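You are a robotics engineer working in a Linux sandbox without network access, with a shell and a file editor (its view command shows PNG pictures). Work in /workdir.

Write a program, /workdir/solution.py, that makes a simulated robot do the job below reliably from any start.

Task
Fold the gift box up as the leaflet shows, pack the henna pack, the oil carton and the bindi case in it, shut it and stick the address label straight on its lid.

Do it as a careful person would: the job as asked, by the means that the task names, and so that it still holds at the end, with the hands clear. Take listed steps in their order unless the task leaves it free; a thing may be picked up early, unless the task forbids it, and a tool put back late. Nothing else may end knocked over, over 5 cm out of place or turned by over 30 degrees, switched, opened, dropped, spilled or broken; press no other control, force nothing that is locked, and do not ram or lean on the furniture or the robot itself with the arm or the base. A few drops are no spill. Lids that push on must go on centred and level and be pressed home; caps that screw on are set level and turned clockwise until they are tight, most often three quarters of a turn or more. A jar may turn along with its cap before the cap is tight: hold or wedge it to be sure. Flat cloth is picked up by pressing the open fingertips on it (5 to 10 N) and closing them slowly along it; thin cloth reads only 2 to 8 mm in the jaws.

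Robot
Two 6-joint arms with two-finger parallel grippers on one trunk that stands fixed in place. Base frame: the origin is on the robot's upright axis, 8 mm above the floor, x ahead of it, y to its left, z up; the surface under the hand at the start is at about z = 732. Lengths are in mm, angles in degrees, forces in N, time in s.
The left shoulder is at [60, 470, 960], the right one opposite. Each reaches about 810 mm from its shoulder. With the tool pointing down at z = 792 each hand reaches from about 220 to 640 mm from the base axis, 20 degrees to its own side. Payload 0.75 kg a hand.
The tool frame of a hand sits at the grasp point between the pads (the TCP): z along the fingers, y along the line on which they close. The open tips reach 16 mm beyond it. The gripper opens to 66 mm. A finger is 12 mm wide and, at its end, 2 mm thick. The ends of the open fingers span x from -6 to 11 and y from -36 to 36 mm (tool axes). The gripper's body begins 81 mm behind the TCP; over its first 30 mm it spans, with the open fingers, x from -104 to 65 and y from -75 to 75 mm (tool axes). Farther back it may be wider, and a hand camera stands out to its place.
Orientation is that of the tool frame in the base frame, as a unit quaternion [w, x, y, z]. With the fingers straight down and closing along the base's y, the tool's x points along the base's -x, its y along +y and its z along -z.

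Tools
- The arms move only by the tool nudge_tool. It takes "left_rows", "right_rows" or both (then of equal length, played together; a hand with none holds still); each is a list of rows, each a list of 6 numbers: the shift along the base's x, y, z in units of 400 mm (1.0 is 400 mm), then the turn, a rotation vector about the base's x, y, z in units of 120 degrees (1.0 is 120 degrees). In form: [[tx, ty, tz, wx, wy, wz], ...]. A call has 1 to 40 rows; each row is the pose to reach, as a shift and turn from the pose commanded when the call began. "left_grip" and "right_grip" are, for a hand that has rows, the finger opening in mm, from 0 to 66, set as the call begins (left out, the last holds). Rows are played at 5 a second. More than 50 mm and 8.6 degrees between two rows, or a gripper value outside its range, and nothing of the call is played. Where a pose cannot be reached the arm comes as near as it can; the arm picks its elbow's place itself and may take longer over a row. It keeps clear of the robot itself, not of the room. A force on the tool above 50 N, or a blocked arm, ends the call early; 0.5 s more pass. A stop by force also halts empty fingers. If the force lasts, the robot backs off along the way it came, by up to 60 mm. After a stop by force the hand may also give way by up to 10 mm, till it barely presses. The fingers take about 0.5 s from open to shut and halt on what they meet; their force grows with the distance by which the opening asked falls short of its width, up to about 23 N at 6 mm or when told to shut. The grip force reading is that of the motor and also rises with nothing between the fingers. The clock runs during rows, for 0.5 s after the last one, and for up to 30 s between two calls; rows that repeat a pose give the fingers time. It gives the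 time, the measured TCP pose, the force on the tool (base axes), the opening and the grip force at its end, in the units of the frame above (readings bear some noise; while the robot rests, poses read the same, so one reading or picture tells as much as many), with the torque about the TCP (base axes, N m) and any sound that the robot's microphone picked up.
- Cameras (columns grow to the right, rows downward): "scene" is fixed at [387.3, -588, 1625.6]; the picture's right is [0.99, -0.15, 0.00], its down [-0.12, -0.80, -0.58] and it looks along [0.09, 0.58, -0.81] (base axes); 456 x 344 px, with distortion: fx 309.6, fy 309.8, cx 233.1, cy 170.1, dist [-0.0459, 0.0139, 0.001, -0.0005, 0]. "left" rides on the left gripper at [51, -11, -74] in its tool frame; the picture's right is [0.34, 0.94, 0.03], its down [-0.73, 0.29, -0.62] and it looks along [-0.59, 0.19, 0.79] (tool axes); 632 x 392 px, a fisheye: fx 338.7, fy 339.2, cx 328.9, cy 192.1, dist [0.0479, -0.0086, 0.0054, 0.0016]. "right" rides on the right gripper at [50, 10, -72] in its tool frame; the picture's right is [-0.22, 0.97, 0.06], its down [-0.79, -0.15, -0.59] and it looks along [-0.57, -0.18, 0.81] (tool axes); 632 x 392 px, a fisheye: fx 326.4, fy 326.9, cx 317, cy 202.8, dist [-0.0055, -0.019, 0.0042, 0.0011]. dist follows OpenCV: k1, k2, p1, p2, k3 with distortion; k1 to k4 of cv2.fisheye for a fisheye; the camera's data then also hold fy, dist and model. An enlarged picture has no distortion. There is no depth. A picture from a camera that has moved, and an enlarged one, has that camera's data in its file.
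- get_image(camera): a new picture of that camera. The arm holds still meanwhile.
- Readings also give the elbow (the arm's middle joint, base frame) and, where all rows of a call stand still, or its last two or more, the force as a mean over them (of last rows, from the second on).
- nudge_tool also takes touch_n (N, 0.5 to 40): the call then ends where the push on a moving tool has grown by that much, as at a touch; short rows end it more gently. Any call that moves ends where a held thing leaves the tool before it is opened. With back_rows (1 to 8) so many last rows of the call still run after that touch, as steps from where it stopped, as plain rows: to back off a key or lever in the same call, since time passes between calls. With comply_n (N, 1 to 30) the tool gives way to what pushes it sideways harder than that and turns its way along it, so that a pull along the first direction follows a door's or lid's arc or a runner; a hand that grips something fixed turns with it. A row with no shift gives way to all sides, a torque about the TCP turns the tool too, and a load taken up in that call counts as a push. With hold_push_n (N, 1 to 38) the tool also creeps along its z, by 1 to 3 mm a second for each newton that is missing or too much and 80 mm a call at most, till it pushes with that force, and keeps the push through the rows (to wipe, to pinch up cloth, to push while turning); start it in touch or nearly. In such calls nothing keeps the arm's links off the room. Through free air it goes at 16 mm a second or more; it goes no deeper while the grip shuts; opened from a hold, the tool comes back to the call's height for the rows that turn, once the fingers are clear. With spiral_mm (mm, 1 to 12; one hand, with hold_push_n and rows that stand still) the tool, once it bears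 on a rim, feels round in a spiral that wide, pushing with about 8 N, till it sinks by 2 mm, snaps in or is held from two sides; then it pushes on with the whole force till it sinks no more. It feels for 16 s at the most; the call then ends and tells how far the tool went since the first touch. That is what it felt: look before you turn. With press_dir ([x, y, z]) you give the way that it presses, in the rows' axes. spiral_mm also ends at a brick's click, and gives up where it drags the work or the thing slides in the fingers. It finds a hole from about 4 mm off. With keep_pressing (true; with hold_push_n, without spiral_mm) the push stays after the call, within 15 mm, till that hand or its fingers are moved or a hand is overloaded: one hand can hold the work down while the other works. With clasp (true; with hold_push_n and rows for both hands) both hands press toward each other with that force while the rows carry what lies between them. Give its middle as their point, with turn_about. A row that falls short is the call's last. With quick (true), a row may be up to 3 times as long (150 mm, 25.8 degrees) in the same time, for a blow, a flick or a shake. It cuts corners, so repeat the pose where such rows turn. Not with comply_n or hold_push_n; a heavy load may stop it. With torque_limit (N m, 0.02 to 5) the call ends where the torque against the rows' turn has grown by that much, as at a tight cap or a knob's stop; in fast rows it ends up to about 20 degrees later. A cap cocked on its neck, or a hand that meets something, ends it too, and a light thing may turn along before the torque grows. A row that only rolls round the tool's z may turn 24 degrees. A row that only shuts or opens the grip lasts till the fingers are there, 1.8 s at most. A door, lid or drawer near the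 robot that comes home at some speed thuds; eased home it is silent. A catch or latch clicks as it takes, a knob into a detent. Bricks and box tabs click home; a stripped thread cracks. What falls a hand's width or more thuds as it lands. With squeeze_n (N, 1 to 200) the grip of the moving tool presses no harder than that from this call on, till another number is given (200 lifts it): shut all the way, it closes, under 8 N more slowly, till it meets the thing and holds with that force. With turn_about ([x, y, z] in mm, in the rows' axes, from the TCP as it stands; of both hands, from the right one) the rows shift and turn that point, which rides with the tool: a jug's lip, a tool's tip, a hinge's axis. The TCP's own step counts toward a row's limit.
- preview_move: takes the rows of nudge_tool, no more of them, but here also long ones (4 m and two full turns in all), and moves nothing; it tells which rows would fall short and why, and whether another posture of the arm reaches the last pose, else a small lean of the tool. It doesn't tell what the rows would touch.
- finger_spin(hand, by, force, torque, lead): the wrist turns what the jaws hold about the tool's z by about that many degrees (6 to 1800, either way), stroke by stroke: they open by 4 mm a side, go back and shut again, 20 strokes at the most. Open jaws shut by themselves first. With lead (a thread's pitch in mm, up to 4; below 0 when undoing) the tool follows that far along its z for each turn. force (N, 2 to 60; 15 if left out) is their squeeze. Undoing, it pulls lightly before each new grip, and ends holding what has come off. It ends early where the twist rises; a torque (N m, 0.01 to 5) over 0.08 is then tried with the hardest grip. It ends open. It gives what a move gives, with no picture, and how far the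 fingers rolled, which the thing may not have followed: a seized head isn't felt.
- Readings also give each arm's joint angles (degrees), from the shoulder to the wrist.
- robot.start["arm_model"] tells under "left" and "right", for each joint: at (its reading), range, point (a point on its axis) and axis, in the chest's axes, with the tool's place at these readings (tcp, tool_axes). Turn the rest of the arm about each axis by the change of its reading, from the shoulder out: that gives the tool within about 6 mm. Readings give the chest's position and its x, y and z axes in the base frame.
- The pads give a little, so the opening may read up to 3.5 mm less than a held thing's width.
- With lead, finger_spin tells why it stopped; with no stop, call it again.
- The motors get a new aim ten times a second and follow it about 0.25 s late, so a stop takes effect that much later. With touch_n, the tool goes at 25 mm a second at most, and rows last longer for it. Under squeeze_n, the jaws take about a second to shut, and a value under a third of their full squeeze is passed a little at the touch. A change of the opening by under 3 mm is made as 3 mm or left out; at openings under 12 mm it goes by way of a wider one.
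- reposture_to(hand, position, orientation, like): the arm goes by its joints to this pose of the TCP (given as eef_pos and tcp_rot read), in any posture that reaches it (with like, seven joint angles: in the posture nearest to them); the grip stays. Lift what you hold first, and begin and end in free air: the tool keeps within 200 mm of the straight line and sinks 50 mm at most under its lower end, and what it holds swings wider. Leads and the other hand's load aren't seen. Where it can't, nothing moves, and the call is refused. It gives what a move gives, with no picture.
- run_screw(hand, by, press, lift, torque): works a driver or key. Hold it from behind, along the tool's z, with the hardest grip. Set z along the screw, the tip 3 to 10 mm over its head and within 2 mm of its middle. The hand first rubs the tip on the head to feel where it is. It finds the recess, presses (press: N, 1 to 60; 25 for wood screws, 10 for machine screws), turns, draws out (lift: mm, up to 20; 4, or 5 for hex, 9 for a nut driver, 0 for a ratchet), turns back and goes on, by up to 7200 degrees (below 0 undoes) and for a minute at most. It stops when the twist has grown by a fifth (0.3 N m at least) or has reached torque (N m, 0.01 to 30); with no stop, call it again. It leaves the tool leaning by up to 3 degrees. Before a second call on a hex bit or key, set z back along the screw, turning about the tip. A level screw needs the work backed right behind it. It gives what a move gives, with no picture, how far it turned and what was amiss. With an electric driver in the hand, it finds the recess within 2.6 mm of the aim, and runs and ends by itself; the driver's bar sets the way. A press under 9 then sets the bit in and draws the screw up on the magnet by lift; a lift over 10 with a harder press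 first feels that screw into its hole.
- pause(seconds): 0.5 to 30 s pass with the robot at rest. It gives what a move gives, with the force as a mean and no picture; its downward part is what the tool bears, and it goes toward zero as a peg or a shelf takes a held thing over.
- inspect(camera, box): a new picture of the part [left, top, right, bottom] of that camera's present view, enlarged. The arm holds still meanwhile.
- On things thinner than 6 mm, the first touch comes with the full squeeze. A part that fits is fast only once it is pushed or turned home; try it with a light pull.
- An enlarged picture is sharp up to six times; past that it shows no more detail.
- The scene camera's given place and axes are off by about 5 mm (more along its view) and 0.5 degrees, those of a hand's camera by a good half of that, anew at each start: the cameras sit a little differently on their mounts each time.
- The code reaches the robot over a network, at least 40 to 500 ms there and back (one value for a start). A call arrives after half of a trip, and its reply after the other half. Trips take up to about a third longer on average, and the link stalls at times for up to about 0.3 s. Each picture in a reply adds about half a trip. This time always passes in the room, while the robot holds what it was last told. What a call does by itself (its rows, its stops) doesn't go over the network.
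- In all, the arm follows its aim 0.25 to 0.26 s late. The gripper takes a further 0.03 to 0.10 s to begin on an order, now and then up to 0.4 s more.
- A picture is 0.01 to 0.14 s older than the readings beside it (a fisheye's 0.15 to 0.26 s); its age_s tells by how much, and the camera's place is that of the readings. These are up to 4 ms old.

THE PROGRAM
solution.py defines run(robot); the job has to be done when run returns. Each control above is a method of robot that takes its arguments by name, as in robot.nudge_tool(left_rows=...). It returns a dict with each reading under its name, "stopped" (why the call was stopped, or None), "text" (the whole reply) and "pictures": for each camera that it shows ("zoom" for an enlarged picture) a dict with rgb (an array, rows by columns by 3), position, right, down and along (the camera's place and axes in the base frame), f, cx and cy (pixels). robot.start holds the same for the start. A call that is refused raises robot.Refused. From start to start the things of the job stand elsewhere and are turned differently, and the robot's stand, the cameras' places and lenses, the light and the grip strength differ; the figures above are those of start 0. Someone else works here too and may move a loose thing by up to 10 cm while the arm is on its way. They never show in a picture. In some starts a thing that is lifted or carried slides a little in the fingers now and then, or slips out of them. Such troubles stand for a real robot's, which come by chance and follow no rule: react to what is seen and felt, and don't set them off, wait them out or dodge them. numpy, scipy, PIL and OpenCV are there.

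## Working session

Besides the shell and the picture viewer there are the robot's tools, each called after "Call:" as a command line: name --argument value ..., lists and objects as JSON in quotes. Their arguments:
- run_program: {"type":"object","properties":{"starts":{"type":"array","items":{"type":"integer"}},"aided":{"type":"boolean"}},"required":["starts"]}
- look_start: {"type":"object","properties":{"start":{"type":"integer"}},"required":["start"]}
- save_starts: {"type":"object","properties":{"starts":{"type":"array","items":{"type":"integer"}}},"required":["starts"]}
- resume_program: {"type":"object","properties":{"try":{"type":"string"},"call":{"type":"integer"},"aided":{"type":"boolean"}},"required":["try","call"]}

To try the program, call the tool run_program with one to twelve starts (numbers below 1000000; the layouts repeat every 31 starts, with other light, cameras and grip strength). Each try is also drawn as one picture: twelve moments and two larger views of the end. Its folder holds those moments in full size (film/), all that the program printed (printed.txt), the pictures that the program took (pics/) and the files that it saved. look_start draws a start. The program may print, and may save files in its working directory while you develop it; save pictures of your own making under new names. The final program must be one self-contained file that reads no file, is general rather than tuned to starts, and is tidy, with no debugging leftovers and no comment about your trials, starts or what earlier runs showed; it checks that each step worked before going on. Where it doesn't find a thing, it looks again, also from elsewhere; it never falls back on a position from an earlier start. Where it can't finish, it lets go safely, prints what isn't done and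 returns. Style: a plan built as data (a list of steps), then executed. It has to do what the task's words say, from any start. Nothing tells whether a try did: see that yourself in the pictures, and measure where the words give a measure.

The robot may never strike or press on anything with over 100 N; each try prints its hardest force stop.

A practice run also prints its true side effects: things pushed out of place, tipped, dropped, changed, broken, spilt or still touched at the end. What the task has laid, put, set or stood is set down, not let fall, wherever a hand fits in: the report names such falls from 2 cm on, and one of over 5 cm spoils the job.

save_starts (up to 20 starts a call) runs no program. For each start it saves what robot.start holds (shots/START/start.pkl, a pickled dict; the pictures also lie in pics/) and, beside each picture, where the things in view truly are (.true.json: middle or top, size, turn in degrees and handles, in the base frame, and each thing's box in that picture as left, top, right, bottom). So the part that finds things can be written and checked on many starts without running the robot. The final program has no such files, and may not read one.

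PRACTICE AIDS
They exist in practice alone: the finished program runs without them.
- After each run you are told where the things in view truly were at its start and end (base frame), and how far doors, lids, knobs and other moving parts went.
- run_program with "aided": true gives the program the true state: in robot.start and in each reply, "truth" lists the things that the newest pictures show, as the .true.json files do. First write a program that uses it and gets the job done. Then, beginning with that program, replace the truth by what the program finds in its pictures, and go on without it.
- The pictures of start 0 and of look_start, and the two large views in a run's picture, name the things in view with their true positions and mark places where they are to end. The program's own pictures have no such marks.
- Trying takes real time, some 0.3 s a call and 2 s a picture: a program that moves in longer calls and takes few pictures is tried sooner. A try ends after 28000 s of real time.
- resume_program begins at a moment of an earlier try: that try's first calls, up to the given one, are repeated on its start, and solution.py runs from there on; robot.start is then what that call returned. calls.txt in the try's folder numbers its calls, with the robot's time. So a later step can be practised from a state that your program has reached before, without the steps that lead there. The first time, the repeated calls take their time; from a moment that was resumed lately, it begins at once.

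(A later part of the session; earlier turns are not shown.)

Call:
run_program --starts '[31,35,36,37,38,39,40,41,42,46,47,48]' --aided true

```text
start 31: the program ran to its end; ended at 1705 s after 694 calls; force stops 0; side effects: none; picture: runs/087_start31/film.png
truly, at the start (base frame, mm): gift box middle [367.0, 45.0, 734.0], turned -72.0 degrees; henna pack middle [540.0, 341.0, 749.0], turned 67.0 degrees; gift box inside top [371.0, 46.0, 735.0], turned -72.0 degrees; oil carton middle [470.0, 352.0, 752.0], turned 85.0 degrees; bindi case middle [412.0, 369.0, 748.0], turned 121.0 degrees; address label middle [425.0, -357.0, 808.0], turned -62.0 degrees; gift box right front ear middle [326.0, -80.0, 734.0], turned to -0.0 degrees (shut 90.0, open 0.0); gift box right outer wall middle [402.0, -65.0, 734.0], turned to -0.0 degrees (shut 90.0, open 0.0); gift box right wall top middle [411.0, -93.0, 734.0], turned to -0.0 degrees (shut 90.0, open 0.0); gift box right inner wall middle [419.0, -121.0, 734.0], turned to -0.0 degrees (shut 90.0, open 0.0); gift box front wall middle [293.0, 22.0, 734.0], turned to 0.0 degrees (shut 90.0, open 0.0); gift box right back ear middle [472.0, -34.0, 734.0], turned to 0.0 degrees (shut 90.0, open 0.0); gift box back wall middle [441.0, 69.0, 734.0], turned to -0.0 degrees (shut 90.0, open 0.0); gift board middle [478.0, 366.0, 736.0], turned -102.0 degrees; gift box right lid wing middle [544.0, 0.0, 734.0], turned to 0.0 degrees (shut 90.0, open 0.0); gift box left front ear middle [261.0, 124.0, 734.0], turned to -0.0 degrees (shut 90.0, open 0.0)
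truly, at the end (base frame, mm): gift box middle [389.0, 33.0, 734.0], turned -88.0 degrees; address label middle [391.0, 31.0, 786.0], turned -87.0 degrees; label feeder middle [464.0, -336.0, 770.0], turned -62.0 degrees; gift board middle [478.0, 366.0, 736.0], turned -102.0 degrees; gift box left wall top middle [386.0, 118.0, 788.0], turned to 80.4 degrees (shut 90.0, open 0.0); gift box left outer wall middle [386.0, 121.0, 761.0], turned to 89.5 degrees (shut 90.0, open 0.0); gift box left inner wall middle [386.0, 114.0, 762.0], turned to 98.7 degrees (shut 90.0, open 0.0); gift box left lid wing middle [387.0, 110.0, 765.0], turned to 88.8 degrees (shut 90.0, open 0.0); gift box right wall top middle [393.0, -52.0, 787.0], turned to 91.7 degrees (shut 90.0, open 0.0); gift box right front ear middle [364.0, -53.0, 759.0], turned to 89.4 degrees (shut 90.0, open 0.0); gift box right outer wall middle [393.0, -56.0, 761.0], turned to 89.5 degrees (shut 90.0, open 0.0); gift box right inner wall middle [393.0, -48.0, 761.0], turned to 87.5 degrees (shut 90.0, open 0.0); gift box right lid wing middle [394.0, -44.0, 765.0], turned to 88.8 degrees (shut 90.0, open 0.0); gift box lid middle [390.0, 33.0, 785.0], turned to 91.5 degrees (shut 90.0, open 0.0); gift box front wall middle [338.0, 31.0, 760.0], turned to 89.3 degrees (shut 90.0, open 0.0); gift box tuck flap middle [341.0, 31.0, 759.0], turned to 88.0 degrees (shut 90.0, open 0.0)
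truly, parts that move: gift box right front ear turns from 90 (shut) to 0 (open) degrees: -0 at the start, -4.9 to 160.9 on the way, 89.4 at the end; gift box right outer wall turns from 90 (shut) to 0 (open) degrees: -0 at the start, -0.1 to 91.7 on the way, 89.5 at the end; gift box right wall top turns from 90 (shut) to 0 (open) degrees: -0 at the start, -0.5 to 98.9 on the way, 91.7 at the end; gift box right inner wall turns from 90 (shut) to 0 (open) degrees: -0 at the start, -0 to 109.5 on the way, 87.5 at the end; gift box front wall turns from 90 (shut) to 0 (open) degrees: 0 at the start, 0 to 137 on the way, 89.3 at the end; gift box right back ear turns from 90 (shut) to 0 (open) degrees: 0 at the start, -5.8 to 150.5 on the way, 89.4 at the end; gift box back wall turns from 90 (shut) to 0 (open) degrees: -0 at the start, -0 to 110.3 on the way, 91.2 at the end; gift box right lid wing turns from 90 (shut) to 0 (open) degrees: 0 at the start, -24.5 to 148.8 on the way, 88.8 at the end
Trouble at 'pack the henna pack': the henna pack slipped out of the fingers.
OK

start 35: the program ran to its end; ended at 1613 s after 713 calls; force stops 0; side effects: none; picture: runs/087_start35/film.png
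truly, at the start (base frame, mm): gift box middle [319.0, -152.0, 733.0], turned -83.0 degrees; henna pack middle [439.0, 193.0, 747.0], turned -153.0 degrees; gift box inside top [323.0, -152.0, 734.0], turned -83.0 degrees; oil carton middle [421.0, 252.0, 751.0], turned 56.0 degrees; bindi case middle [354.0, 344.0, 746.0], turned -85.0 degrees; address label middle [396.0, -400.0, 806.0], turned -120.0 degrees; gift box left inner wall middle [298.0, 20.0, 733.0], turned to -0.0 degrees (shut 90.0, open 0.0); gift box back wall middle [396.0, -143.0, 733.0], turned to -0.0 degrees (shut 90.0, open 0.0); gift box front wall middle [241.0, -161.0, 733.0], turned to 0.0 degrees (shut 90.0, open 0.0); gift box left wall top middle [302.0, -8.0, 733.0], turned to -0.0 degrees (shut 90.0, open 0.0); gift box left outer wall middle [305.0, -38.0, 733.0], turned to -0.0 degrees (shut 90.0, open 0.0); gift box right outer wall middle [332.0, -267.0, 733.0], turned to -0.0 degrees (shut 90.0, open 0.0); gift box left back ear middle [382.0, -37.0, 733.0], turned to 0.0 degrees (shut 90.0, open 0.0); gift box left front ear middle [230.0, -55.0, 733.0], turned to -0.0 degrees (shut 90.0, open 0.0); gift box right back ear middle [407.0, -250.0, 733.0], turned to 0.0 degrees (shut 90.0, open 0.0); gift box right front ear middle [255.0, -268.0, 733.0], turned to -0.0 degrees (shut 90.0, open 0.0)
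truly, at the end (base frame, mm): gift box middle [374.0, 4.0, 733.0], turned -94.0 degrees; address label middle [375.0, 5.0, 785.0], turned -94.0 degrees; label feeder middle [434.0, -422.0, 769.0], turned -120.0 degrees; gift board middle [404.0, 267.0, 735.0], turned -155.0 degrees; gift box right wall top middle [368.0, -81.0, 786.0], turned to 82.5 degrees (shut 90.0, open 0.0); gift box left wall top middle [379.0, 89.0, 785.0], turned to 94.7 degrees (shut 90.0, open 0.0); gift box right outer wall middle [368.0, -84.0, 759.0], turned to 89.5 degrees (shut 90.0, open 0.0); gift box left outer wall middle [379.0, 92.0, 759.0], turned to 89.5 degrees (shut 90.0, open 0.0); gift box right front ear middle [339.0, -79.0, 758.0], turned to 89.4 degrees (shut 90.0, open 0.0); gift box right inner wall middle [369.0, -77.0, 761.0], turned to 96.7 degrees (shut 90.0, open 0.0); gift box right lid wing middle [370.0, -73.0, 764.0], turned to 88.8 degrees (shut 90.0, open 0.0); gift box left inner wall middle [379.0, 85.0, 759.0], turned to 84.5 degrees (shut 90.0, open 0.0); gift box left lid wing middle [379.0, 81.0, 764.0], turned to 88.8 degrees (shut 90.0, open 0.0); gift box lid middle [374.0, 4.0, 783.0], turned to 91.5 degrees (shut 90.0, open 0.0)
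truly, parts that move: gift box left inner wall turns from 90 (shut) to 0 (open) degrees: -0 at the start, -0 to 111.4 on the way, 84.5 at the end; gift box back wall turns from 90 (shut) to 0 (open) degrees: -0 at the start, -0 to 110.9 on the way, 91.2 at the end; gift box front wall turns from 90 (shut) to 0 (open) degrees: 0 at the start, 0 to 137 on the way, 89.3 at the end; gift box left wall top turns from 90 (shut) to 0 (open) degrees: -0 at the start, -0.6 to 98.6 on the way, 94.7 at the end; gift box left outer wall turns from 90 (shut) to 0 (open) degrees: -0 at the start, -0.1 to 90.5 on the way, 89.5 at the end; gift box right outer wall turns from 90 (shut) to 0 (open) degrees: -0 at the start, -0 to 91.2 on the way, 89.5 at the end; gift box left back ear turns from 90 (shut) to 0 (open) degrees: 0 at the start, -5.5 to 151.8 on the way, 89.4 at the end; gift box left front ear turns from 90 (shut) to 0 (open) degrees: -0 at the start, -5 to 158.6 on the way, 89.4 at the end
OK

start 36: the program ran to its end; ended at 1649 s after 649 calls; force stops 0; side effects: none; picture: runs/087_start36/film.png
truly, at the start (base frame, mm): gift box middle [305.0, -57.0, 740.0], turned -98.0 degrees; henna pack middle [422.0, 180.0, 755.0], turned -22.0 degrees; gift box inside top [309.0, -58.0, 741.0], turned -98.0 degrees; oil carton middle [404.0, 274.0, 757.0], turned 109.0 degrees; bindi case middle [434.0, 353.0, 754.0], turned 36.0 degrees; address label middle [323.0, -452.0, 813.0], turned -86.0 degrees; gift box back wall middle [383.0, -68.0, 740.0], turned to -0.0 degrees (shut 90.0, open 0.0); gift board middle [417.0, 267.0, 742.0], turned 170.0 degrees; gift box right back ear middle [366.0, -174.0, 740.0], turned to 0.0 degrees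 (shut 90.0, open 0.0); gift box right outer wall middle [289.0, -171.0, 740.0], turned to -0.0 degrees (shut 90.0, open 0.0); gift box left inner wall middle [330.0, 115.0, 740.0], turned to -0.0 degrees (shut 90.0, open 0.0); gift box lid middle [458.0, -79.0, 740.0], turned to -0.0 degrees (shut 90.0, open 0.0); gift box front wall middle [228.0, -46.0, 740.0], turned to 0.0 degrees (shut 90.0, open 0.0); gift box right wall top middle [285.0, -200.0, 740.0], turned to -0.0 degrees (shut 90.0, open 0.0); gift box left wall top middle [326.0, 86.0, 740.0], turned to -0.0 degrees (shut 90.0, open 0.0); gift box left back ear middle [396.0, 38.0, 740.0], turned to 0.0 degrees (shut 90.0, open 0.0)
truly, at the end (base frame, mm): gift box middle [383.0, 1.0, 740.0], turned -94.0 degrees; gift box inside top [386.0, 1.0, 741.0], turned -94.0 degrees; address label middle [385.0, 1.0, 792.0], turned -95.0 degrees; label feeder middle [367.0, -449.0, 776.0], turned -86.0 degrees; gift board middle [417.0, 267.0, 742.0], turned 170.0 degrees; gift box right wall top middle [377.0, -84.0, 793.0], turned to 90.6 degrees (shut 90.0, open 0.0); gift box left wall top middle [388.0, 86.0, 793.0], turned to 80.9 degrees (shut 90.0, open 0.0); gift box right outer wall middle [377.0, -88.0, 766.0], turned to 89.5 degrees (shut 90.0, open 0.0); gift box left outer wall middle [388.0, 89.0, 766.0], turned to 89.5 degrees (shut 90.0, open 0.0); gift box right inner wall middle [377.0, -80.0, 767.0], turned to 88.6 degrees (shut 90.0, open 0.0); gift box right lid wing middle [378.0, -76.0, 771.0], turned to 88.8 degrees (shut 90.0, open 0.0); gift box left inner wall middle [388.0, 82.0, 768.0], turned to 98.2 degrees (shut 90.0, open 0.0); gift box left lid wing middle [388.0, 78.0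, 771.0], turned to 88.8 degrees (shut 90.0, open 0.0); gift box lid middle [383.0, 1.0, 790.0], turned to 91.5 degrees (shut 90.0, open 0.0)
truly, parts that move: gift box back wall turns from 90 (shut) to 0 (open) degrees: -0 at the start, -0 to 112.7 on the way, 91.2 at the end; gift box right back ear turns from 90 (shut) to 0 (open) degrees: 0 at the start, -1 to 150.1 on the way, 89.4 at the end; gift box right outer wall turns from 90 (shut) to 0 (open) degrees: -0 at the start, -0 to 91.7 on the way, 89.5 at the end; gift box left inner wall turns from 90 (shut) to 0 (open) degrees: -0 at the start, -0 to 109.3 on the way, 98.2 at the end; gift box lid turns from 90 (shut) to 0 (open) degrees: -0 at the start, -2.7 to 91.5 on the way, 91.5 at the end; gift box front wall turns from 90 (shut) to 0 (open) degrees: 0 at the start, 0 to 136.3 on the way, 89.3 at the end; gift box right wall top turns from 90 (shut) to 0 (open) degrees: -0 at the start, -0 to 98.4 on the way, 90.6 at the end; gift box left wall top turns from 90 (shut) to 0 (open) degrees: -0 at the start, -0.6 to 98.5 on the way, 80.9 at the end
OK

start 37: the program ran to its end; ended at 1392 s after 625 calls; force stops 0; side effects: none; picture: runs/087_start37/film.png
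truly, at the start (base frame, mm): gift box middle [293.0, -26.0, 736.0], turned -83.0 degrees; henna pack middle [431.0, 285.0, 751.0], turned 56.0 degrees; gift box inside top [297.0, -26.0, 737.0], turned -83.0 degrees; oil carton middle [380.0, 329.0, 753.0], turned 7.0 degrees; bindi case middle [370.0, 414.0, 752.0], turned 83.0 degrees; address label middle [292.0, -371.0, 810.0], turned -116.0 degrees; gift board middle [390.0, 351.0, 739.0], turned -149.0 degrees; gift box front wall middle [216.0, -36.0, 736.0], turned to 0.0 degrees (shut 90.0, open 0.0); gift box right outer wall middle [307.0, -140.0, 736.0], turned to -0.0 degrees (shut 90.0, open 0.0); gift box right front ear middle [230.0, -142.0, 736.0], turned to -0.0 degrees (shut 90.0, open 0.0); gift box back wall middle [371.0, -17.0, 736.0], turned to -0.0 degrees (shut 90.0, open 0.0); gift box right wall top middle [311.0, -170.0, 736.0], turned to -0.0 degrees (shut 90.0, open 0.0); gift box right back ear middle [383.0, -123.0, 736.0], turned to 0.0 degrees (shut 90.0, open 0.0); gift box right inner wall middle [315.0, -199.0, 736.0], turned to -0.0 degrees (shut 90.0, open 0.0); gift box left front ear middle [204.0, 71.0, 736.0], turned to -0.0 degrees (shut 90.0, open 0.0); gift box left outer wall middle [279.0, 88.0, 736.0], turned to -0.0 degrees (shut 90.0, open 0.0)
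truly, at the end (base frame, mm): address label middle [385.0, -10.0, 789.0], turned -91.0 degrees; label feeder middle [331.0, -390.0, 772.0], turned -116.0 degrees; gift board middle [390.0, 351.0, 739.0], turned -149.0 degrees; gift box right wall top middle [384.0, -93.0, 789.0], turned to 84.3 degrees (shut 90.0, open 0.0); gift box left wall top middle [387.0, 77.0, 789.0], turned to 83.8 degrees (shut 90.0, open 0.0); gift box right outer wall middle [384.0, -97.0, 763.0], turned to 89.5 degrees (shut 90.0, open 0.0); gift box right inner wall middle [384.0, -89.0, 764.0], turned to 94.8 degrees (shut 90.0, open 0.0); gift box left outer wall middle [387.0, 81.0, 763.0], turned to 89.5 degrees (shut 90.0, open 0.0); gift box left inner wall middle [387.0, 73.0, 764.0], turned to 95.4 degrees (shut 90.0, open 0.0); gift box lid middle [386.0, -8.0, 787.0], turned to 91.5 degrees (shut 90.0, open 0.0)
truly, parts that move: gift box front wall turns from 90 (shut) to 0 (open) degrees: 0 at the start, 0 to 136.9 on the way, 89.3 at the end; gift box right outer wall turns from 90 (shut) to 0 (open) degrees: -0 at the start, -1.2 to 91 on the way, 89.5 at the end; gift box right front ear turns from 90 (shut) to 0 (open) degrees: -0 at the start, -4.7 to 155.1 on the way, 89.4 at the end; gift box back wall turns from 90 (shut) to 0 (open) degrees: -0 at the start, -0 to 108.9 on the way, 91.2 at the end; gift box right wall top turns from 90 (shut) to 0 (open) degrees: -0 at the start, -0 to 95.6 on the way, 84.3 at the end; gift box right back ear turns from 90 (shut) to 0 (open) degrees: 0 at the start, -1.1 to 153.2 on the way, 89.4 at the end; gift box right inner wall turns from 90 (shut) to 0 (open) degrees: -0 at the start, -0 to 111.6 on the way, 94.8 at the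 end; gift box left front ear turns from 90 (shut) to 0 (open) degrees: -0 at the start, -4.7 to 161.6 on the way, 89.4 at the end
OK

start 38: the program ran to its end; ended at 1513 s after 638 calls; force stops 0; side effects: none; picture: runs/087_start38/film.png
truly, at the start (base frame, mm): gift box middle [372.0, -31.0, 738.0], turned -73.0 degrees; henna pack middle [600.0, 404.0, 753.0], turned 4.0 degrees; gift box inside top [376.0, -30.0, 739.0], turned -73.0 degrees; oil carton middle [557.0, 333.0, 755.0], turned -29.0 degrees; bindi case middle [582.0, 258.0, 752.0], turned 45.0 degrees; address label middle [297.0, -369.0, 811.0], turned -123.0 degrees; gift board middle [583.0, 331.0, 740.0], turned -14.0 degrees; gift box left lid wing middle [492.0, 106.0, 738.0], turned to 0.0 degrees (shut 90.0, open 0.0); gift box left back ear middle [414.0, 94.0, 738.0], turned to 0.0 degrees (shut 90.0, open 0.0); gift box left inner wall middle [321.0, 135.0, 738.0], turned to -0.0 degrees (shut 90.0, open 0.0); gift box front wall middle [298.0, -54.0, 738.0], turned to 0.0 degrees (shut 90.0, open 0.0); gift box left wall top middle [329.0, 107.0, 738.0], turned to -0.0 degrees (shut 90.0, open 0.0); gift box right front ear middle [330.0, -156.0, 738.0], turned to -0.0 degrees (shut 90.0, open 0.0); gift box left outer wall middle [338.0, 79.0, 738.0], turned to -0.0 degrees (shut 90.0, open 0.0); gift box left front ear middle [267.0, 48.0, 738.0], turned to -0.0 degrees (shut 90.0, open 0.0); gift box right outer wall middle [406.0, -141.0, 738.0], turned to -0.0 degrees (shut 90.0, open 0.0)
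truly, at the end (base frame, mm): address label middle [394.0, 10.0, 791.0], turned -84.0 degrees; label feeder middle [334.0, -393.0, 774.0], turned -123.0 degrees; gift box left wall top middle [381.0, 94.0, 791.0], turned to 79.6 degrees (shut 90.0, open 0.0); gift board middle [583.0, 331.0, 740.0], turned -14.0 degrees; gift box left outer wall middle [381.0, 98.0, 764.0], turned to 89.6 degrees (shut 90.0, open 0.0); gift box left inner wall middle [382.0, 91.0, 766.0], turned to 99.5 degrees (shut 90.0, open 0.0); gift box left lid wing middle [383.0, 87.0, 769.0], turned to 88.8 degrees (shut 90.0, open 0.0); gift box right wall top middle [402.0, -75.0, 790.0], turned to 94.8 degrees (shut 90.0, open 0.0); gift box right outer wall middle [402.0, -78.0, 764.0], turned to 89.5 degrees (shut 90.0, open 0.0); gift box right inner wall middle [401.0, -71.0, 764.0], turned to 84.4 degrees (shut 90.0, open 0.0); gift box right lid wing middle [402.0, -67.0, 769.0], turned to 88.8 degrees (shut 90.0, open 0.0); gift box lid middle [392.0, 10.0, 788.0], turned to 91.5 degrees (shut 90.0, open 0.0)
truly, parts that move: gift box left lid wing turns from 90 (shut) to 0 (open) degrees: 0 at the start, -0.5 to 148.4 on the way, 88.8 at the end; gift box left back ear turns from 90 (shut) to 0 (open) degrees: 0 at the start, -0.9 to 156.3 on the way, 89.5 at the end; gift box left inner wall turns from 90 (shut) to 0 (open) degrees: -0 at the start, -0 to 112 on the way, 99.5 at the end; gift box front wall turns from 90 (shut) to 0 (open) degrees: 0 at the start, 0 to 137.8 on the way, 89.3 at the end; gift box left wall top turns from 90 (shut) to 0 (open) degrees: -0 at the start, -0 to 98.5 on the way, 79.6 at the end; gift box right front ear turns from 90 (shut) to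 0 (open) degrees: -0 at the start, -6.6 to 161.1 on the way, 89.4 at the end; gift box left outer wall turns from 90 (shut) to 0 (open) degrees: -0 at the start, -0.1 to 90.5 on the way, 89.6 at the end; gift box left front ear turns from 90 (shut) to 0 (open) degrees: -0 at the start, -6.6 to 154.6 on the way, 89.4 at the end
OK

start 39: the program ran to its end; ended at 298 s after 159 calls; force stops 0; side effects: none; picture: runs/087_start39/film.png
truly, at the start (base frame, mm): gift box middle [335.0, 2.0, 751.0], turned -88.0 degrees; henna pack middle [397.0, 277.0, 766.0], turned -52.0 degrees; gift box inside top [339.0, 2.0, 752.0], turned -88.0 degrees; oil carton middle [489.0, 335.0, 768.0], turned 27.0 degrees; bindi case middle [554.0, 380.0, 765.0], turned 37.0 degrees; address label middle [341.0, -351.0, 825.0], turned -93.0 degrees; gift box right outer wall middle [339.0, -113.0, 751.0], turned to -0.0 degrees (shut 90.0, open 0.0); gift box right back ear middle [415.0, -103.0, 751.0], turned to 0.0 degrees (shut 90.0, open 0.0); gift box back wall middle [413.0, 4.0, 751.0], turned to -0.0 degrees (shut 90.0, open 0.0); gift box right wall top middle [340.0, -143.0, 751.0], turned to -0.0 degrees (shut 90.0, open 0.0); gift box right front ear middle [262.0, -108.0, 751.0], turned to -0.0 degrees (shut 90.0, open 0.0); gift box front wall middle [257.0, -1.0, 751.0], turned to 0.0 degrees (shut 90.0, open 0.0); gift box right inner wall middle [341.0, -172.0, 751.0], turned to -0.0 degrees (shut 90.0, open 0.0); gift box right lid wing middle [493.0, -90.0, 751.0], turned to 0.0 degrees (shut 90.0, open 0.0); gift box lid middle [489.0, 7.0, 751.0], turned to -0.0 degrees (shut 90.0, open 0.0); gift box left outer wall middle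 [331.0, 117.0, 751.0], turned to -0.0 degrees (shut 90.0, open 0.0)
truly, at the end (base frame, mm): gift box middle [364.0, 27.0, 751.0], turned -85.0 degrees; henna pack middle [397.0, 277.0, 766.0], turned -52.0 degrees; gift box inside top [368.0, 27.0, 752.0], turned -85.0 degrees; oil carton middle [489.0, 335.0, 768.0], turned 27.0 degrees; bindi case middle [554.0, 380.0, 765.0], turned 37.0 degrees; address label middle [341.0, -351.0, 825.0], turned -93.0 degrees; gift box right inner wall middle [379.0, -146.0, 751.0], turned to 0.0 degrees (shut 90.0, open 0.0); gift box left inner wall middle [348.0, 200.0, 751.0], turned to -0.0 degrees (shut 90.0, open 0.0); gift box right wall top middle [377.0, -117.0, 751.0], turned to 0.1 degrees (shut 90.0, open 0.0); gift box left wall top middle [350.0, 171.0, 751.0], turned to 0.1 degrees (shut 90.0, open 0.0); gift box right outer wall middle [374.0, -88.0, 751.0], turned to 0.3 degrees (shut 90.0, open 0.0); gift box left outer wall middle [353.0, 141.0, 751.0], turned to 0.0 degrees (shut 90.0, open 0.0); gift box right front ear middle [297.0, -87.0, 751.0], turned to 0.0 degrees (shut 90.0, open 0.0); gift box left front ear middle [277.0, 127.0, 751.0], turned to 0.0 degrees (shut 90.0, open 0.0); gift box right back ear middle [450.0, -73.0, 751.0], turned to 0.1 degrees (shut 90.0, open 0.0); gift box left back ear middle [430.0, 141.0, 751.0], turned to 0.0 degrees (shut 90.0, open 0.0)
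truly, parts that move: gift box right outer wall turns from 90 (shut) to 0 (open) degrees: -0 at the start, -0 to 0.3 on the way, 0.3 at the end; gift box right back ear turns from 90 (shut) to 0 (open) degrees: 0 at the start, 0 to 0.1 on the way, 0.1 at the end; gift box back wall turns from 90 (shut) to 0 (open) degrees: -0 at the start, -0 to -0 on the way, 0 at the end; gift box right wall top turns from 90 (shut) to 0 (open) degrees: -0 at the start, -0 to 0.1 on the way, 0.1 at the end; gift box right front ear turns from 90 (shut) to 0 (open) degrees: -0 at the start, -0 to -0 on the way, 0 at the end; gift box front wall turns from 90 (shut) to 0 (open) degrees: 0 at the start, 0 to 0.4 on the way, 0.4 at the end; gift box right inner wall turns from 90 (shut) to 0 (open) degrees: -0 at the start, -0 to -0 on the way, 0 at the end; gift box right lid wing turns from 90 (shut) to 0 (open) degrees: 0 at the start, 0 to 0 on the way, 0 at the end
FAILED 4 its check failed

start 40: the program ran to its end; ended at 1443 s after 606 calls; force stops 0; side effects: none; picture: runs/087_start40/film.png
truly, at the start (base frame, mm): gift box middle [356.0, 79.0, 750.0], turned -119.0 degrees; henna pack middle [260.0, 308.0, 765.0], turned -14.0 degrees; gift box inside top [360.0, 77.0, 752.0], turned -119.0 degrees; oil carton middle [314.0, 393.0, 767.0], turned -103.0 degrees; bindi case middle [326.0, 472.0, 764.0], turned -25.0 degrees; address label middle [417.0, -300.0, 824.0], turned -65.0 degrees; gift box right front ear middle [238.0, 22.0, 750.0], turned to -0.0 degrees (shut 90.0, open 0.0); gift box right outer wall middle [301.0, -22.0, 750.0], turned to -0.0 degrees (shut 90.0, open 0.0); gift box right wall top middle [287.0, -48.0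, 750.0], turned to -0.0 degrees (shut 90.0, open 0.0); gift box front wall middle [288.0, 116.0, 750.0], turned to 0.0 degrees (shut 90.0, open 0.0); gift box right inner wall middle [273.0, -73.0, 750.0], turned to 0.0 degrees (shut 90.0, open 0.0); gift box right back ear middle [372.0, -52.0, 750.0], turned to 0.0 degrees (shut 90.0, open 0.0); gift box back wall middle [425.0, 42.0, 750.0], turned to -0.0 degrees (shut 90.0, open 0.0); gift box left front ear middle [340.0, 210.0, 750.0], turned to -0.0 degrees (shut 90.0, open 0.0); gift box right lid wing middle [447.0, -80.0, 750.0], turned to 0.0 degrees (shut 90.0, open 0.0); gift box left outer wall middle [411.0, 180.0, 750.0], turned to -0.0 degrees (shut 90.0, open 0.0)
truly, at the end (base frame, mm): gift box middle [380.0, 3.0, 750.0], turned -90.0 degrees; bindi case middle [357.0, 40.0, 760.0], turned -177.0 degrees; address label middle [417.0, -300.0, 824.0], turned -65.0 degrees; gift box right wall top middle [380.0, -83.0, 804.0], turned to 83.5 degrees (shut 90.0, open 0.0); gift box left wall top middle [379.0, 88.0, 803.0], turned to 94.9 degrees (shut 90.0, open 0.0); gift box left lid wing middle [378.0, 80.0, 790.0], turned to 88.5 degrees (shut 90.0, open 0.0); gift box right lid wing middle [379.0, -75.0, 790.0], turned to 88.6 degrees (shut 90.0, open 0.0); gift box left outer wall middle [379.0, 91.0, 777.0], turned to 89.5 degrees (shut 90.0, open 0.0); gift box right outer wall middle [380.0, -86.0, 777.0], turned to 89.5 degrees (shut 90.0, open 0.0); label feeder middle [457.0, -281.0, 786.0], turned -65.0 degrees; gift box lid middle [381.0, 3.0, 809.0], turned to 82.8 degrees (shut 90.0, open 0.0); gift box tuck flap middle [332.0, 2.0, 792.0], turned to 95.8 degrees (shut 90.0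, open 0.0); gift box front wall middle [328.0, 2.0, 776.0], turned to 89.5 degrees (shut 90.0, open 0.0); gift box back wall middle [431.0, 3.0, 777.0], turned to 90.6 degrees (shut 90.0, open 0.0); gift board middle [287.0, 398.0, 752.0], turned 172.0 degrees
truly, parts that move: gift box right front ear turns from 90 (shut) to 0 (open) degrees: -0 at the start, -4.9 to 159.1 on the way, 89.4 at the end; gift box right outer wall turns from 90 (shut) to 0 (open) degrees: -0 at the start, -0.5 to 91.5 on the way, 89.5 at the end; gift box right wall top turns from 90 (shut) to 0 (open) degrees: -0 at the start, -0.5 to 98.2 on the way, 83.5 at the end; gift box front wall turns from 90 (shut) to 0 (open) degrees: 0 at the start, 0 to 137 on the way, 89.5 at the end; gift box right inner wall turns from 90 (shut) to 0 (open) degrees: 0 at the start, 0 to 110.9 on the way, 95.7 at the end; gift box right back ear turns from 90 (shut) to 0 (open) degrees: 0 at the start, -5.5 to 150.6 on the way, 89.4 at the end; gift box back wall turns from 90 (shut) to 0 (open) degrees: -0 at the start, -0 to 110.4 on the way, 90.6 at the end; gift box left front ear turns from 90 (shut) to 0 (open) degrees: -0 at the start, -4.9 to 158.5 on the way, 89.4 at the end
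FAILED 24 its check failed

start 41: the program ran to its end; ended at 1488 s after 647 calls; force stops 0; side effects: none; picture: runs/087_start41/film.png
truly, at the start (base frame, mm): gift box middle [300.0, -40.0, 746.0], turned -97.0 degrees; henna pack middle [500.0, 186.0, 762.0], turned -12.0 degrees; gift box inside top [304.0, -41.0, 748.0], turned -97.0 degrees; oil carton middle [502.0, 261.0, 764.0], turned -129.0 degrees; bindi case middle [542.0, 363.0, 761.0], turned 74.0 degrees; address label middle [340.0, -368.0, 820.0], turned -106.0 degrees; gift box front wall middle [223.0, -31.0, 746.0], turned to 0.0 degrees (shut 90.0, open 0.0); gift box back wall middle [378.0, -49.0, 746.0], turned to -0.0 degrees (shut 90.0, open 0.0); gift box right outer wall middle [287.0, -154.0, 746.0], turned to -0.0 degrees (shut 90.0, open 0.0); gift box right front ear middle [212.0, -138.0, 746.0], turned to -0.0 degrees (shut 90.0, open 0.0); gift box right wall top middle [284.0, -184.0, 746.0], turned to -0.0 degrees (shut 90.0, open 0.0); gift box right back ear middle [364.0, -156.0, 746.0], turned to 0.0 degrees (shut 90.0, open 0.0); gift box left outer wall middle [313.0, 74.0, 746.0], turned to -0.0 degrees (shut 90.0, open 0.0); gift box left front ear middle [237.0, 75.0, 746.0], turned to -0.0 degrees (shut 90.0, open 0.0); gift box left back ear middle [389.0, 57.0, 746.0], turned to 0.0 degrees (shut 90.0, open 0.0); gift box right inner wall middle [280.0, -213.0, 746.0], turned to -0.0 degrees (shut 90.0, open 0.0)
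truly, at the end (base frame, mm): address label middle [395.0, -2.0, 799.0], turned -91.0 degrees; label feeder middle [382.0, -380.0, 782.0], turned -106.0 degrees; gift board middle [522.0, 283.0, 749.0], turned 163.0 degrees; gift box right wall top middle [388.0, -86.0, 800.0], turned to 85.2 degrees (shut 90.0, open 0.0); gift box left wall top middle [390.0, 84.0, 799.0], turned to 91.8 degrees (shut 90.0, open 0.0); gift box right outer wall middle [388.0, -90.0, 773.0], turned to 89.5 degrees (shut 90.0, open 0.0); gift box left outer wall middle [390.0, 87.0, 773.0], turned to 89.5 degrees (shut 90.0, open 0.0); gift box right inner wall middle [388.0, -83.0, 774.0], turned to 94.0 degrees (shut 90.0, open 0.0); gift box left inner wall middle [390.0, 80.0, 773.0], turned to 87.4 degrees (shut 90.0, open 0.0); gift box right lid wing middle [389.0, -78.0, 778.0], turned to 89.3 degrees (shut 90.0, open 0.0); gift box left lid wing middle [391.0, 76.0, 778.0], turned to 88.8 degrees (shut 90.0, open 0.0); gift box lid middle [390.0, -1.0, 797.0], turned to 91.5 degrees (shut 90.0, open 0.0)
truly, parts that move: gift box front wall turns from 90 (shut) to 0 (open) degrees: 0 at the start, 0 to 137.2 on the way, 89.3 at the end; gift box back wall turns from 90 (shut) to 0 (open) degrees: -0 at the start, -0 to 108.7 on the way, 91.1 at the end; gift box right outer wall turns from 90 (shut) to 0 (open) degrees: -0 at the start, -0 to 91.2 on the way, 89.5 at the end; gift box right front ear turns from 90 (shut) to 0 (open) degrees: -0 at the start, -5.3 to 153.2 on the way, 89.4 at the end; gift box right wall top turns from 90 (shut) to 0 (open) degrees: -0 at the start, -0 to 99 on the way, 85.2 at the end; gift box right back ear turns from 90 (shut) to 0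 (open) degrees: 0 at the start, -1.1 to 154.3 on the way, 89.4 at the end; gift box left outer wall turns from 90 (shut) to 0 (open) degrees: -0 at the start, -0.2 to 90.5 on the way, 89.5 at the end; gift box left front ear turns from 90 (shut) to 0 (open) degrees: -0 at the start, -5.3 to 162.2 on the way, 89.4 at the end
OK

start 42: the program ran to its end; ended at 1377 s after 631 calls; force stops 0; side effects: none; picture: runs/087_start42/film.png
truly, at the start (base frame, mm): gift box middle [373.0, 26.0, 741.0], turned -101.0 degrees; henna pack middle [505.0, 242.0, 756.0], turned -20.0 degrees; gift box inside top [377.0, 25.0, 743.0], turned -101.0 degrees; oil carton middle [501.0, 334.0, 759.0], turned 65.0 degrees; bindi case middle [537.0, 418.0, 755.0], turned -166.0 degrees; address label middle [471.0, -363.0, 815.0], turned -122.0 degrees; gift box right outer wall middle [351.0, -87.0, 741.0], turned to -0.0 degrees (shut 90.0, open 0.0); gift box right front ear middle [277.0, -65.0, 741.0], turned to -0.0 degrees (shut 90.0, open 0.0); gift box left inner wall middle [407.0, 196.0, 741.0], turned to -0.0 degrees (shut 90.0, open 0.0); gift box right wall top middle [345.0, -116.0, 741.0], turned to -0.0 degrees (shut 90.0, open 0.0); gift board middle [514.0, 336.0, 744.0], turned 170.0 degrees; gift box front wall middle [297.0, 41.0, 741.0], turned to 0.0 degrees (shut 90.0, open 0.0); gift box right back ear middle [427.0, -94.0, 741.0], turned to 0.0 degrees (shut 90.0, open 0.0); gift box right inner wall middle [339.0, -145.0, 741.0], turned to 0.0 degrees (shut 90.0, open 0.0); gift box left wall top middle [401.0, 168.0, 741.0], turned to -0.0 degrees (shut 90.0, open 0.0); gift box back wall middle [450.0, 11.0, 741.0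], turned to -0.0 degrees (shut 90.0, open 0.0)
truly, at the end (base frame, mm): gift box middle [380.0, -2.0, 741.0], turned -92.0 degrees; address label middle [383.0, 0.0, 794.0], turned -93.0 degrees; label feeder middle [508.0, -387.0, 777.0], turned -122.0 degrees; gift board middle [514.0, 336.0, 744.0], turned 170.0 degrees; gift box right wall top middle [377.0, -88.0, 794.0], turned to 94.9 degrees (shut 90.0, open 0.0); gift box left wall top middle [383.0, 83.0, 795.0], turned to 83.9 degrees (shut 90.0, open 0.0); gift box right outer wall middle [377.0, -91.0, 768.0], turned to 89.5 degrees (shut 90.0, open 0.0); gift box left outer wall middle [383.0, 86.0, 768.0], turned to 89.5 degrees (shut 90.0, open 0.0); gift box right inner wall middle [377.0, -84.0, 768.0], turned to 84.3 degrees (shut 90.0, open 0.0); gift box right lid wing middle [378.0, -80.0, 773.0], turned to 88.8 degrees (shut 90.0, open 0.0); gift box left inner wall middle [383.0, 79.0, 769.0], turned to 95.3 degrees (shut 90.0, open 0.0); gift box left lid wing middle [383.0, 75.0, 773.0], turned to 88.8 degrees (shut 90.0, open 0.0); gift box lid middle [380.0, -2.0, 792.0], turned to 91.5 degrees (shut 90.0, open 0.0)
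truly, parts that move: gift box right outer wall turns from 90 (shut) to 0 (open) degrees: -0 at the start, -0 to 91.6 on the way, 89.5 at the end; gift box right front ear turns from 90 (shut) to 0 (open) degrees: -0 at the start, -5.5 to 159.7 on the way, 89.4 at the end; gift box left inner wall turns from 90 (shut) to 0 (open) degrees: -0 at the start, -0 to 110.9 on the way, 95.3 at the end; gift box right wall top turns from 90 (shut) to 0 (open) degrees: -0 at the start, -0.4 to 98.7 on the way, 94.9 at the end; gift box front wall turns from 90 (shut) to 0 (open) degrees: 0 at the start, 0 to 137.3 on the way, 89.3 at the end; gift box right back ear turns from 90 (shut) to 0 (open) degrees: 0 at the start, -1.1 to 151.3 on the way, 89.4 at the end; gift box right inner wall turns from 90 (shut) to 0 (open) degrees: 0 at the start, -0.2 to 109.4 on the way, 84.3 at the end; gift box left wall top turns from 90 (shut) to 0 (open) degrees: -0 at the start, -0.6 to 99.2 on the way, 83.9 at the end
OK

start 46: the program ran to its end; ended at 1463 s after 677 calls; force stops 3, the hardest at 51 N; side effects: none; picture: runs/087_start46/film.png
truly, at the start (base frame, mm): gift box middle [342.0, -157.0, 739.0], turned -71.0 degrees; henna pack middle [603.0, 229.0, 754.0], turned -87.0 degrees; gift box inside top [346.0, -155.0, 741.0], turned -71.0 degrees; oil carton middle [532.0, 176.0, 758.0], turned -164.0 degrees; bindi case middle [452.0, 160.0, 754.0], turned -164.0 degrees; address label middle [273.0, -430.0, 813.0], turned -88.0 degrees; gift box left inner wall middle [284.0, 7.0, 739.0], turned to -0.0 degrees (shut 90.0, open 0.0); gift box left wall top middle [294.0, -20.0, 739.0], turned to -0.0 degrees (shut 90.0, open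 0.0); gift box left back ear middle [379.0, -30.0, 739.0], turned to 0.0 degrees (shut 90.0, open 0.0); gift box left outer wall middle [304.0, -48.0, 739.0], turned to -0.0 degrees (shut 90.0, open 0.0); gift box right outer wall middle [380.0, -265.0, 739.0], turned to -0.0 degrees (shut 90.0, open 0.0); gift box left lid wing middle [457.0, -14.0, 739.0], turned to 0.0 degrees (shut 90.0, open 0.0); gift box right front ear middle [305.0, -283.0, 739.0], turned to -0.0 degrees (shut 90.0, open 0.0); gift box right wall top middle [390.0, -293.0, 739.0], turned to -0.0 degrees (shut 90.0, open 0.0); gift box front wall middle [269.0, -182.0, 739.0], turned to 0.0 degrees (shut 90.0, open 0.0); gift box right inner wall middle [400.0, -321.0, 739.0], turned to -0.0 degrees (shut 90.0, open 0.0)
truly, at the end (base frame, mm): gift box middle [393.0, -1.0, 739.0], turned -93.0 degrees; address label middle [273.0, -430.0, 813.0], turned -88.0 degrees; gift box lid middle [394.0, -1.0, 798.0], turned to 82.7 degrees (shut 90.0, open 0.0); gift box tuck flap middle [344.0, 1.0, 781.0], turned to 95.7 degrees (shut 90.0, open 0.0); gift box front wall middle [341.0, 2.0, 766.0], turned to 89.5 degrees (shut 90.0, open 0.0); gift box left wall top middle [397.0, 84.0, 793.0], turned to 82.9 degrees (shut 90.0, open 0.0); gift box right wall top middle [388.0, -86.0, 793.0], turned to 84.3 degrees (shut 90.0, open 0.0); gift box left lid wing middle [395.0, 76.0, 779.0], turned to 88.5 degrees (shut 90.0, open 0.0); gift box right lid wing middle [387.0, -79.0, 779.0], turned to 88.5 degrees (shut 90.0, open 0.0); gift box back wall middle [444.0, -4.0, 766.0], turned to 90.3 degrees (shut 90.0, open 0.0); gift box left inner wall middle [397.0, 80.0, 767.0], turned to 96.2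 degrees (shut 90.0, open 0.0); gift box right inner wall middle [388.0, -83.0, 767.0], turned to 94.9 degrees (shut 90.0, open 0.0); gift box left outer wall middle [398.0, 87.0, 766.0], turned to 89.5 degrees (shut 90.0, open 0.0); gift box right front ear middle [358.0, -85.0, 765.0], turned to 89.4 degrees (shut 90.0, open 0.0); gift box right outer wall middle [388.0, -90.0, 766.0], turned to 89.5 degrees (shut 90.0, open 0.0); gift box left back ear middle [426.0, 82.0, 764.0], turned to 89.4 degrees (shut 90.0, open 0.0)
truly, parts that move: gift box left inner wall turns from 90 (shut) to 0 (open) degrees: -0 at the start, -0 to 110.8 on the way, 96.2 at the end; gift box left wall top turns from 90 (shut) to 0 (open) degrees: -0 at the start, -1.1 to 98.5 on the way, 82.9 at the end; gift box left back ear turns from 90 (shut) to 0 (open) degrees: 0 at the start, -5.7 to 150.8 on the way, 89.4 at the end; gift box left outer wall turns from 90 (shut) to 0 (open) degrees: -0 at the start, -0.3 to 90.5 on the way, 89.5 at the end; gift box right outer wall turns from 90 (shut) to 0 (open) degrees: -0 at the start, -0 to 91.2 on the way, 89.5 at the end; gift box left lid wing turns from 90 (shut) to 0 (open) degrees: 0 at the start, -24.8 to 143.8 on the way, 88.5 at the end; gift box right front ear turns from 90 (shut) to 0 (open) degrees: -0 at the start, -4.6 to 155.2 on the way, 89.4 at the end; gift box right wall top turns from 90 (shut) to 0 (open) degrees: -0 at the start, -0.3 to 98.5 on the way, 84.3 at the end
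Trouble at 'peel the label off its feeder': a hand ran into something.
Trouble at 'peel the label off its feeder': a hand ran into something.
Trouble at 'peel the label off its feeder': a hand ran into something.
FAILED 25 its check failed

start 47: the program ran to its end; ended at 1376 s after 657 calls; force stops 0; side effects: none; picture: runs/087_start47/film.png
truly, at the start (base frame, mm): gift box middle [318.0, -61.0, 746.0], turned -90.0 degrees; henna pack middle [462.0, 166.0, 761.0], turned 98.0 degrees; gift box inside top [322.0, -61.0, 747.0], turned -90.0 degrees; oil carton middle [521.0, 161.0, 763.0], turned 115.0 degrees; bindi case middle [604.0, 165.0, 761.0], turned 171.0 degrees; address label middle [292.0, -421.0, 819.0], turned -111.0 degrees; gift box right back ear middle [395.0, -168.0, 746.0], turned to 0.0 degrees (shut 90.0, open 0.0); gift box right outer wall middle [318.0, -176.0, 746.0], turned to -0.0 degrees (shut 90.0, open 0.0); gift box right wall top middle [318.0, -206.0, 746.0], turned to -0.0 degrees (shut 90.0, open 0.0); gift box right lid wing middle [473.0, -157.0, 746.0], turned to 0.0 degrees (shut 90.0, open 0.0); gift box back wall middle [396.0, -61.0, 746.0], turned to -0.0 degrees (shut 90.0, open 0.0); gift box left inner wall middle [318.0, 113.0, 746.0], turned to -0.0 degrees (shut 90.0, open 0.0); gift box right inner wall middle [318.0, -235.0, 746.0], turned to -0.0 degrees (shut 90.0, open 0.0); gift box left wall top middle [318.0, 84.0, 746.0], turned to -0.0 degrees (shut 90.0, open 0.0); gift box lid middle [473.0, -61.0, 746.0], turned to -0.0 degrees (shut 90.0, open 0.0); gift box left back ear middle [395.0, 46.0, 746.0], turned to 0.0 degrees (shut 90.0, open 0.0)
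truly, at the end (base frame, mm): gift box middle [368.0, -16.0, 746.0], turned -98.0 degrees; address label middle [368.0, -16.0, 798.0], turned -98.0 degrees; label feeder middle [333.0, -436.0, 782.0], turned -110.0 degrees; gift box right wall top middle [356.0, -101.0, 799.0], turned to 84.7 degrees (shut 90.0, open 0.0); gift box right outer wall middle [355.0, -104.0, 772.0], turned to 89.5 degrees (shut 90.0, open 0.0); gift box right inner wall middle [356.0, -97.0, 774.0], turned to 94.5 degrees (shut 90.0, open 0.0); gift box right lid wing middle [357.0, -93.0, 777.0], turned to 89.5 degrees (shut 90.0, open 0.0); gift box right front ear middle [326.0, -97.0, 771.0], turned to 89.4 degrees (shut 90.0, open 0.0); gift box left wall top middle [380.0, 68.0, 799.0], turned to 86.2 degrees (shut 90.0, open 0.0); gift box left outer wall middle [380.0, 71.0, 772.0], turned to 89.5 degrees (shut 90.0, open 0.0); gift box left inner wall middle [379.0, 64.0, 773.0], turned to 93.0 degrees (shut 90.0, open 0.0); gift box left lid wing middle [379.0, 60.0, 777.0], turned to 88.8 degrees (shut 90.0, open 0.0); gift board middle [533.0, 146.0, 748.0], turned 84.0 degrees; gift box lid middle [368.0, -17.0, 796.0], turned to 91.5 degrees (shut 90.0, open 0.0); gift box back wall middle [418.0, -24.0, 772.0], turned to 91.2 degrees (shut 90.0, open 0.0); gift box front wall middle [316.0, -9.0, 772.0], turned to 89.3 degrees (shut 90.0, open 0.0)
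truly, parts that move: gift box right back ear turns from 90 (shut) to 0 (open) degrees: 0 at the start, -1 to 150.5 on the way, 89.4 at the end; gift box right outer wall turns from 90 (shut) to 0 (open) degrees: -0 at the start, -0 to 91.7 on the way, 89.5 at the end; gift box right wall top turns from 90 (shut) to 0 (open) degrees: -0 at the start, -0.3 to 98 on the way, 84.7 at the end; gift box right lid wing turns from 90 (shut) to 0 (open) degrees: 0 at the start, -0.6 to 151.5 on the way, 89.5 at the end; gift box back wall turns from 90 (shut) to 0 (open) degrees: -0 at the start, -0 to 111.8 on the way, 91.2 at the end; gift box left inner wall turns from 90 (shut) to 0 (open) degrees: -0 at the start, -0 to 111.4 on the way, 93 at the end; gift box right inner wall turns from 90 (shut) to 0 (open) degrees: -0 at the start, -0.1 to 110 on the way, 94.5 at the end; gift box left wall top turns from 90 (shut) to 0 (open) degrees: -0 at the start, -0.5 to 98.9 on the way, 86.2 at the end
OK

start 48: the program ran to its end; ended at 1579 s after 660 calls; force stops 0; side effects: none; picture: runs/087_start48/film.png
truly, at the start (base frame, mm): gift box middle [400.0, 96.0, 744.0], turned -63.0 degrees; henna pack middle [365.0, 411.0, 760.0], turned -60.0 degrees; gift box inside top [404.0, 98.0, 746.0], turned -63.0 degrees; oil carton middle [421.0, 443.0, 763.0], turned 103.0 degrees; bindi case middle [473.0, 464.0, 759.0], turned -41.0 degrees; address label middle [522.0, -246.0, 818.0], turned -62.0 degrees; gift box front wall middle [331.0, 61.0, 744.0], turned to 0.0 degrees (shut 90.0, open 0.0); gift box right front ear middle [381.0, -34.0, 744.0], turned to -0.0 degrees (shut 90.0, open 0.0); gift box left front ear middle [283.0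, 156.0, 744.0], turned to -0.0 degrees (shut 90.0, open 0.0); gift box right outer wall middle [453.0, -6.0, 744.0], turned to -0.0 degrees (shut 90.0, open 0.0); gift board middle [420.0, 437.0, 747.0], turned 115.0 degrees; gift box right wall top middle [466.0, -33.0, 744.0], turned to -0.0 degrees (shut 90.0, open 0.0); gift box left outer wall middle [347.0, 198.0, 744.0], turned to -0.0 degrees (shut 90.0, open 0.0); gift box right inner wall middle [480.0, -58.0, 744.0], turned to -0.0 degrees (shut 90.0, open 0.0); gift box left wall top middle [334.0, 225.0, 744.0], turned to -0.0 degrees (shut 90.0, open 0.0); gift box back wall middle [470.0, 132.0, 744.0], turned to -0.0 degrees (shut 90.0, open 0.0)
truly, at the end (base frame, mm): address label middle [386.0, -9.0, 797.0], turned -90.0 degrees; gift board middle [420.0, 437.0, 747.0], turned 115.0 degrees; gift box right wall top middle [383.0, -94.0, 798.0], turned to 81.0 degrees (shut 90.0, open 0.0); label feeder middle [561.0, -226.0, 780.0], turned -62.0 degrees; gift box left wall top middle [383.0, 77.0, 797.0], turned to 94.9 degrees (shut 90.0, open 0.0); gift box right outer wall middle [383.0, -97.0, 771.0], turned to 89.5 degrees (shut 90.0, open 0.0); gift box left outer wall middle [383.0, 80.0, 771.0], turned to 89.5 degrees (shut 90.0, open 0.0); gift box left front ear middle [353.0, 76.0, 770.0], turned to 89.4 degrees (shut 90.0, open 0.0); gift box right inner wall middle [383.0, -90.0, 773.0], turned to 98.1 degrees (shut 90.0, open 0.0); gift box right lid wing middle [384.0, -86.0, 776.0], turned to 88.8 degrees (shut 90.0, open 0.0); gift box left inner wall middle [383.0, 73.0, 771.0], turned to 84.3 degrees (shut 90.0, open 0.0); gift box left lid wing middle [383.0, 69.0, 776.0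], turned to 88.8 degrees (shut 90.0, open 0.0); gift box lid middle [383.0, -9.0, 795.0], turned to 91.5 degrees (shut 90.0, open 0.0)
truly, parts that move: gift box front wall turns from 90 (shut) to 0 (open) degrees: 0 at the start, 0 to 136.7 on the way, 89.3 at the end; gift box right front ear turns from 90 (shut) to 0 (open) degrees: -0 at the start, -4.3 to 162.3 on the way, 89.4 at the end; gift box left front ear turns from 90 (shut) to 0 (open) degrees: -0 at the start, -4.3 to 160.7 on the way, 89.4 at the end; gift box right outer wall turns from 90 (shut) to 0 (open) degrees: -0 at the start, -0 to 92.6 on the way, 89.5 at the end; gift box right wall top turns from 90 (shut) to 0 (open) degrees: -0 at the start, -1 to 91.8 on the way, 81 at the end; gift box left outer wall turns from 90 (shut) to 0 (open) degrees: -0 at the start, -0 to 90.5 on the way, 89.5 at the end; gift box right inner wall turns from 90 (shut) to 0 (open) degrees: -0 at the start, -0.8 to 110.8 on the way, 98.1 at the end; gift box left wall top turns from 90 (shut) to 0 (open) degrees: -0 at the start, -0 to 98.8 on the way, 94.9 at the end
OK
```

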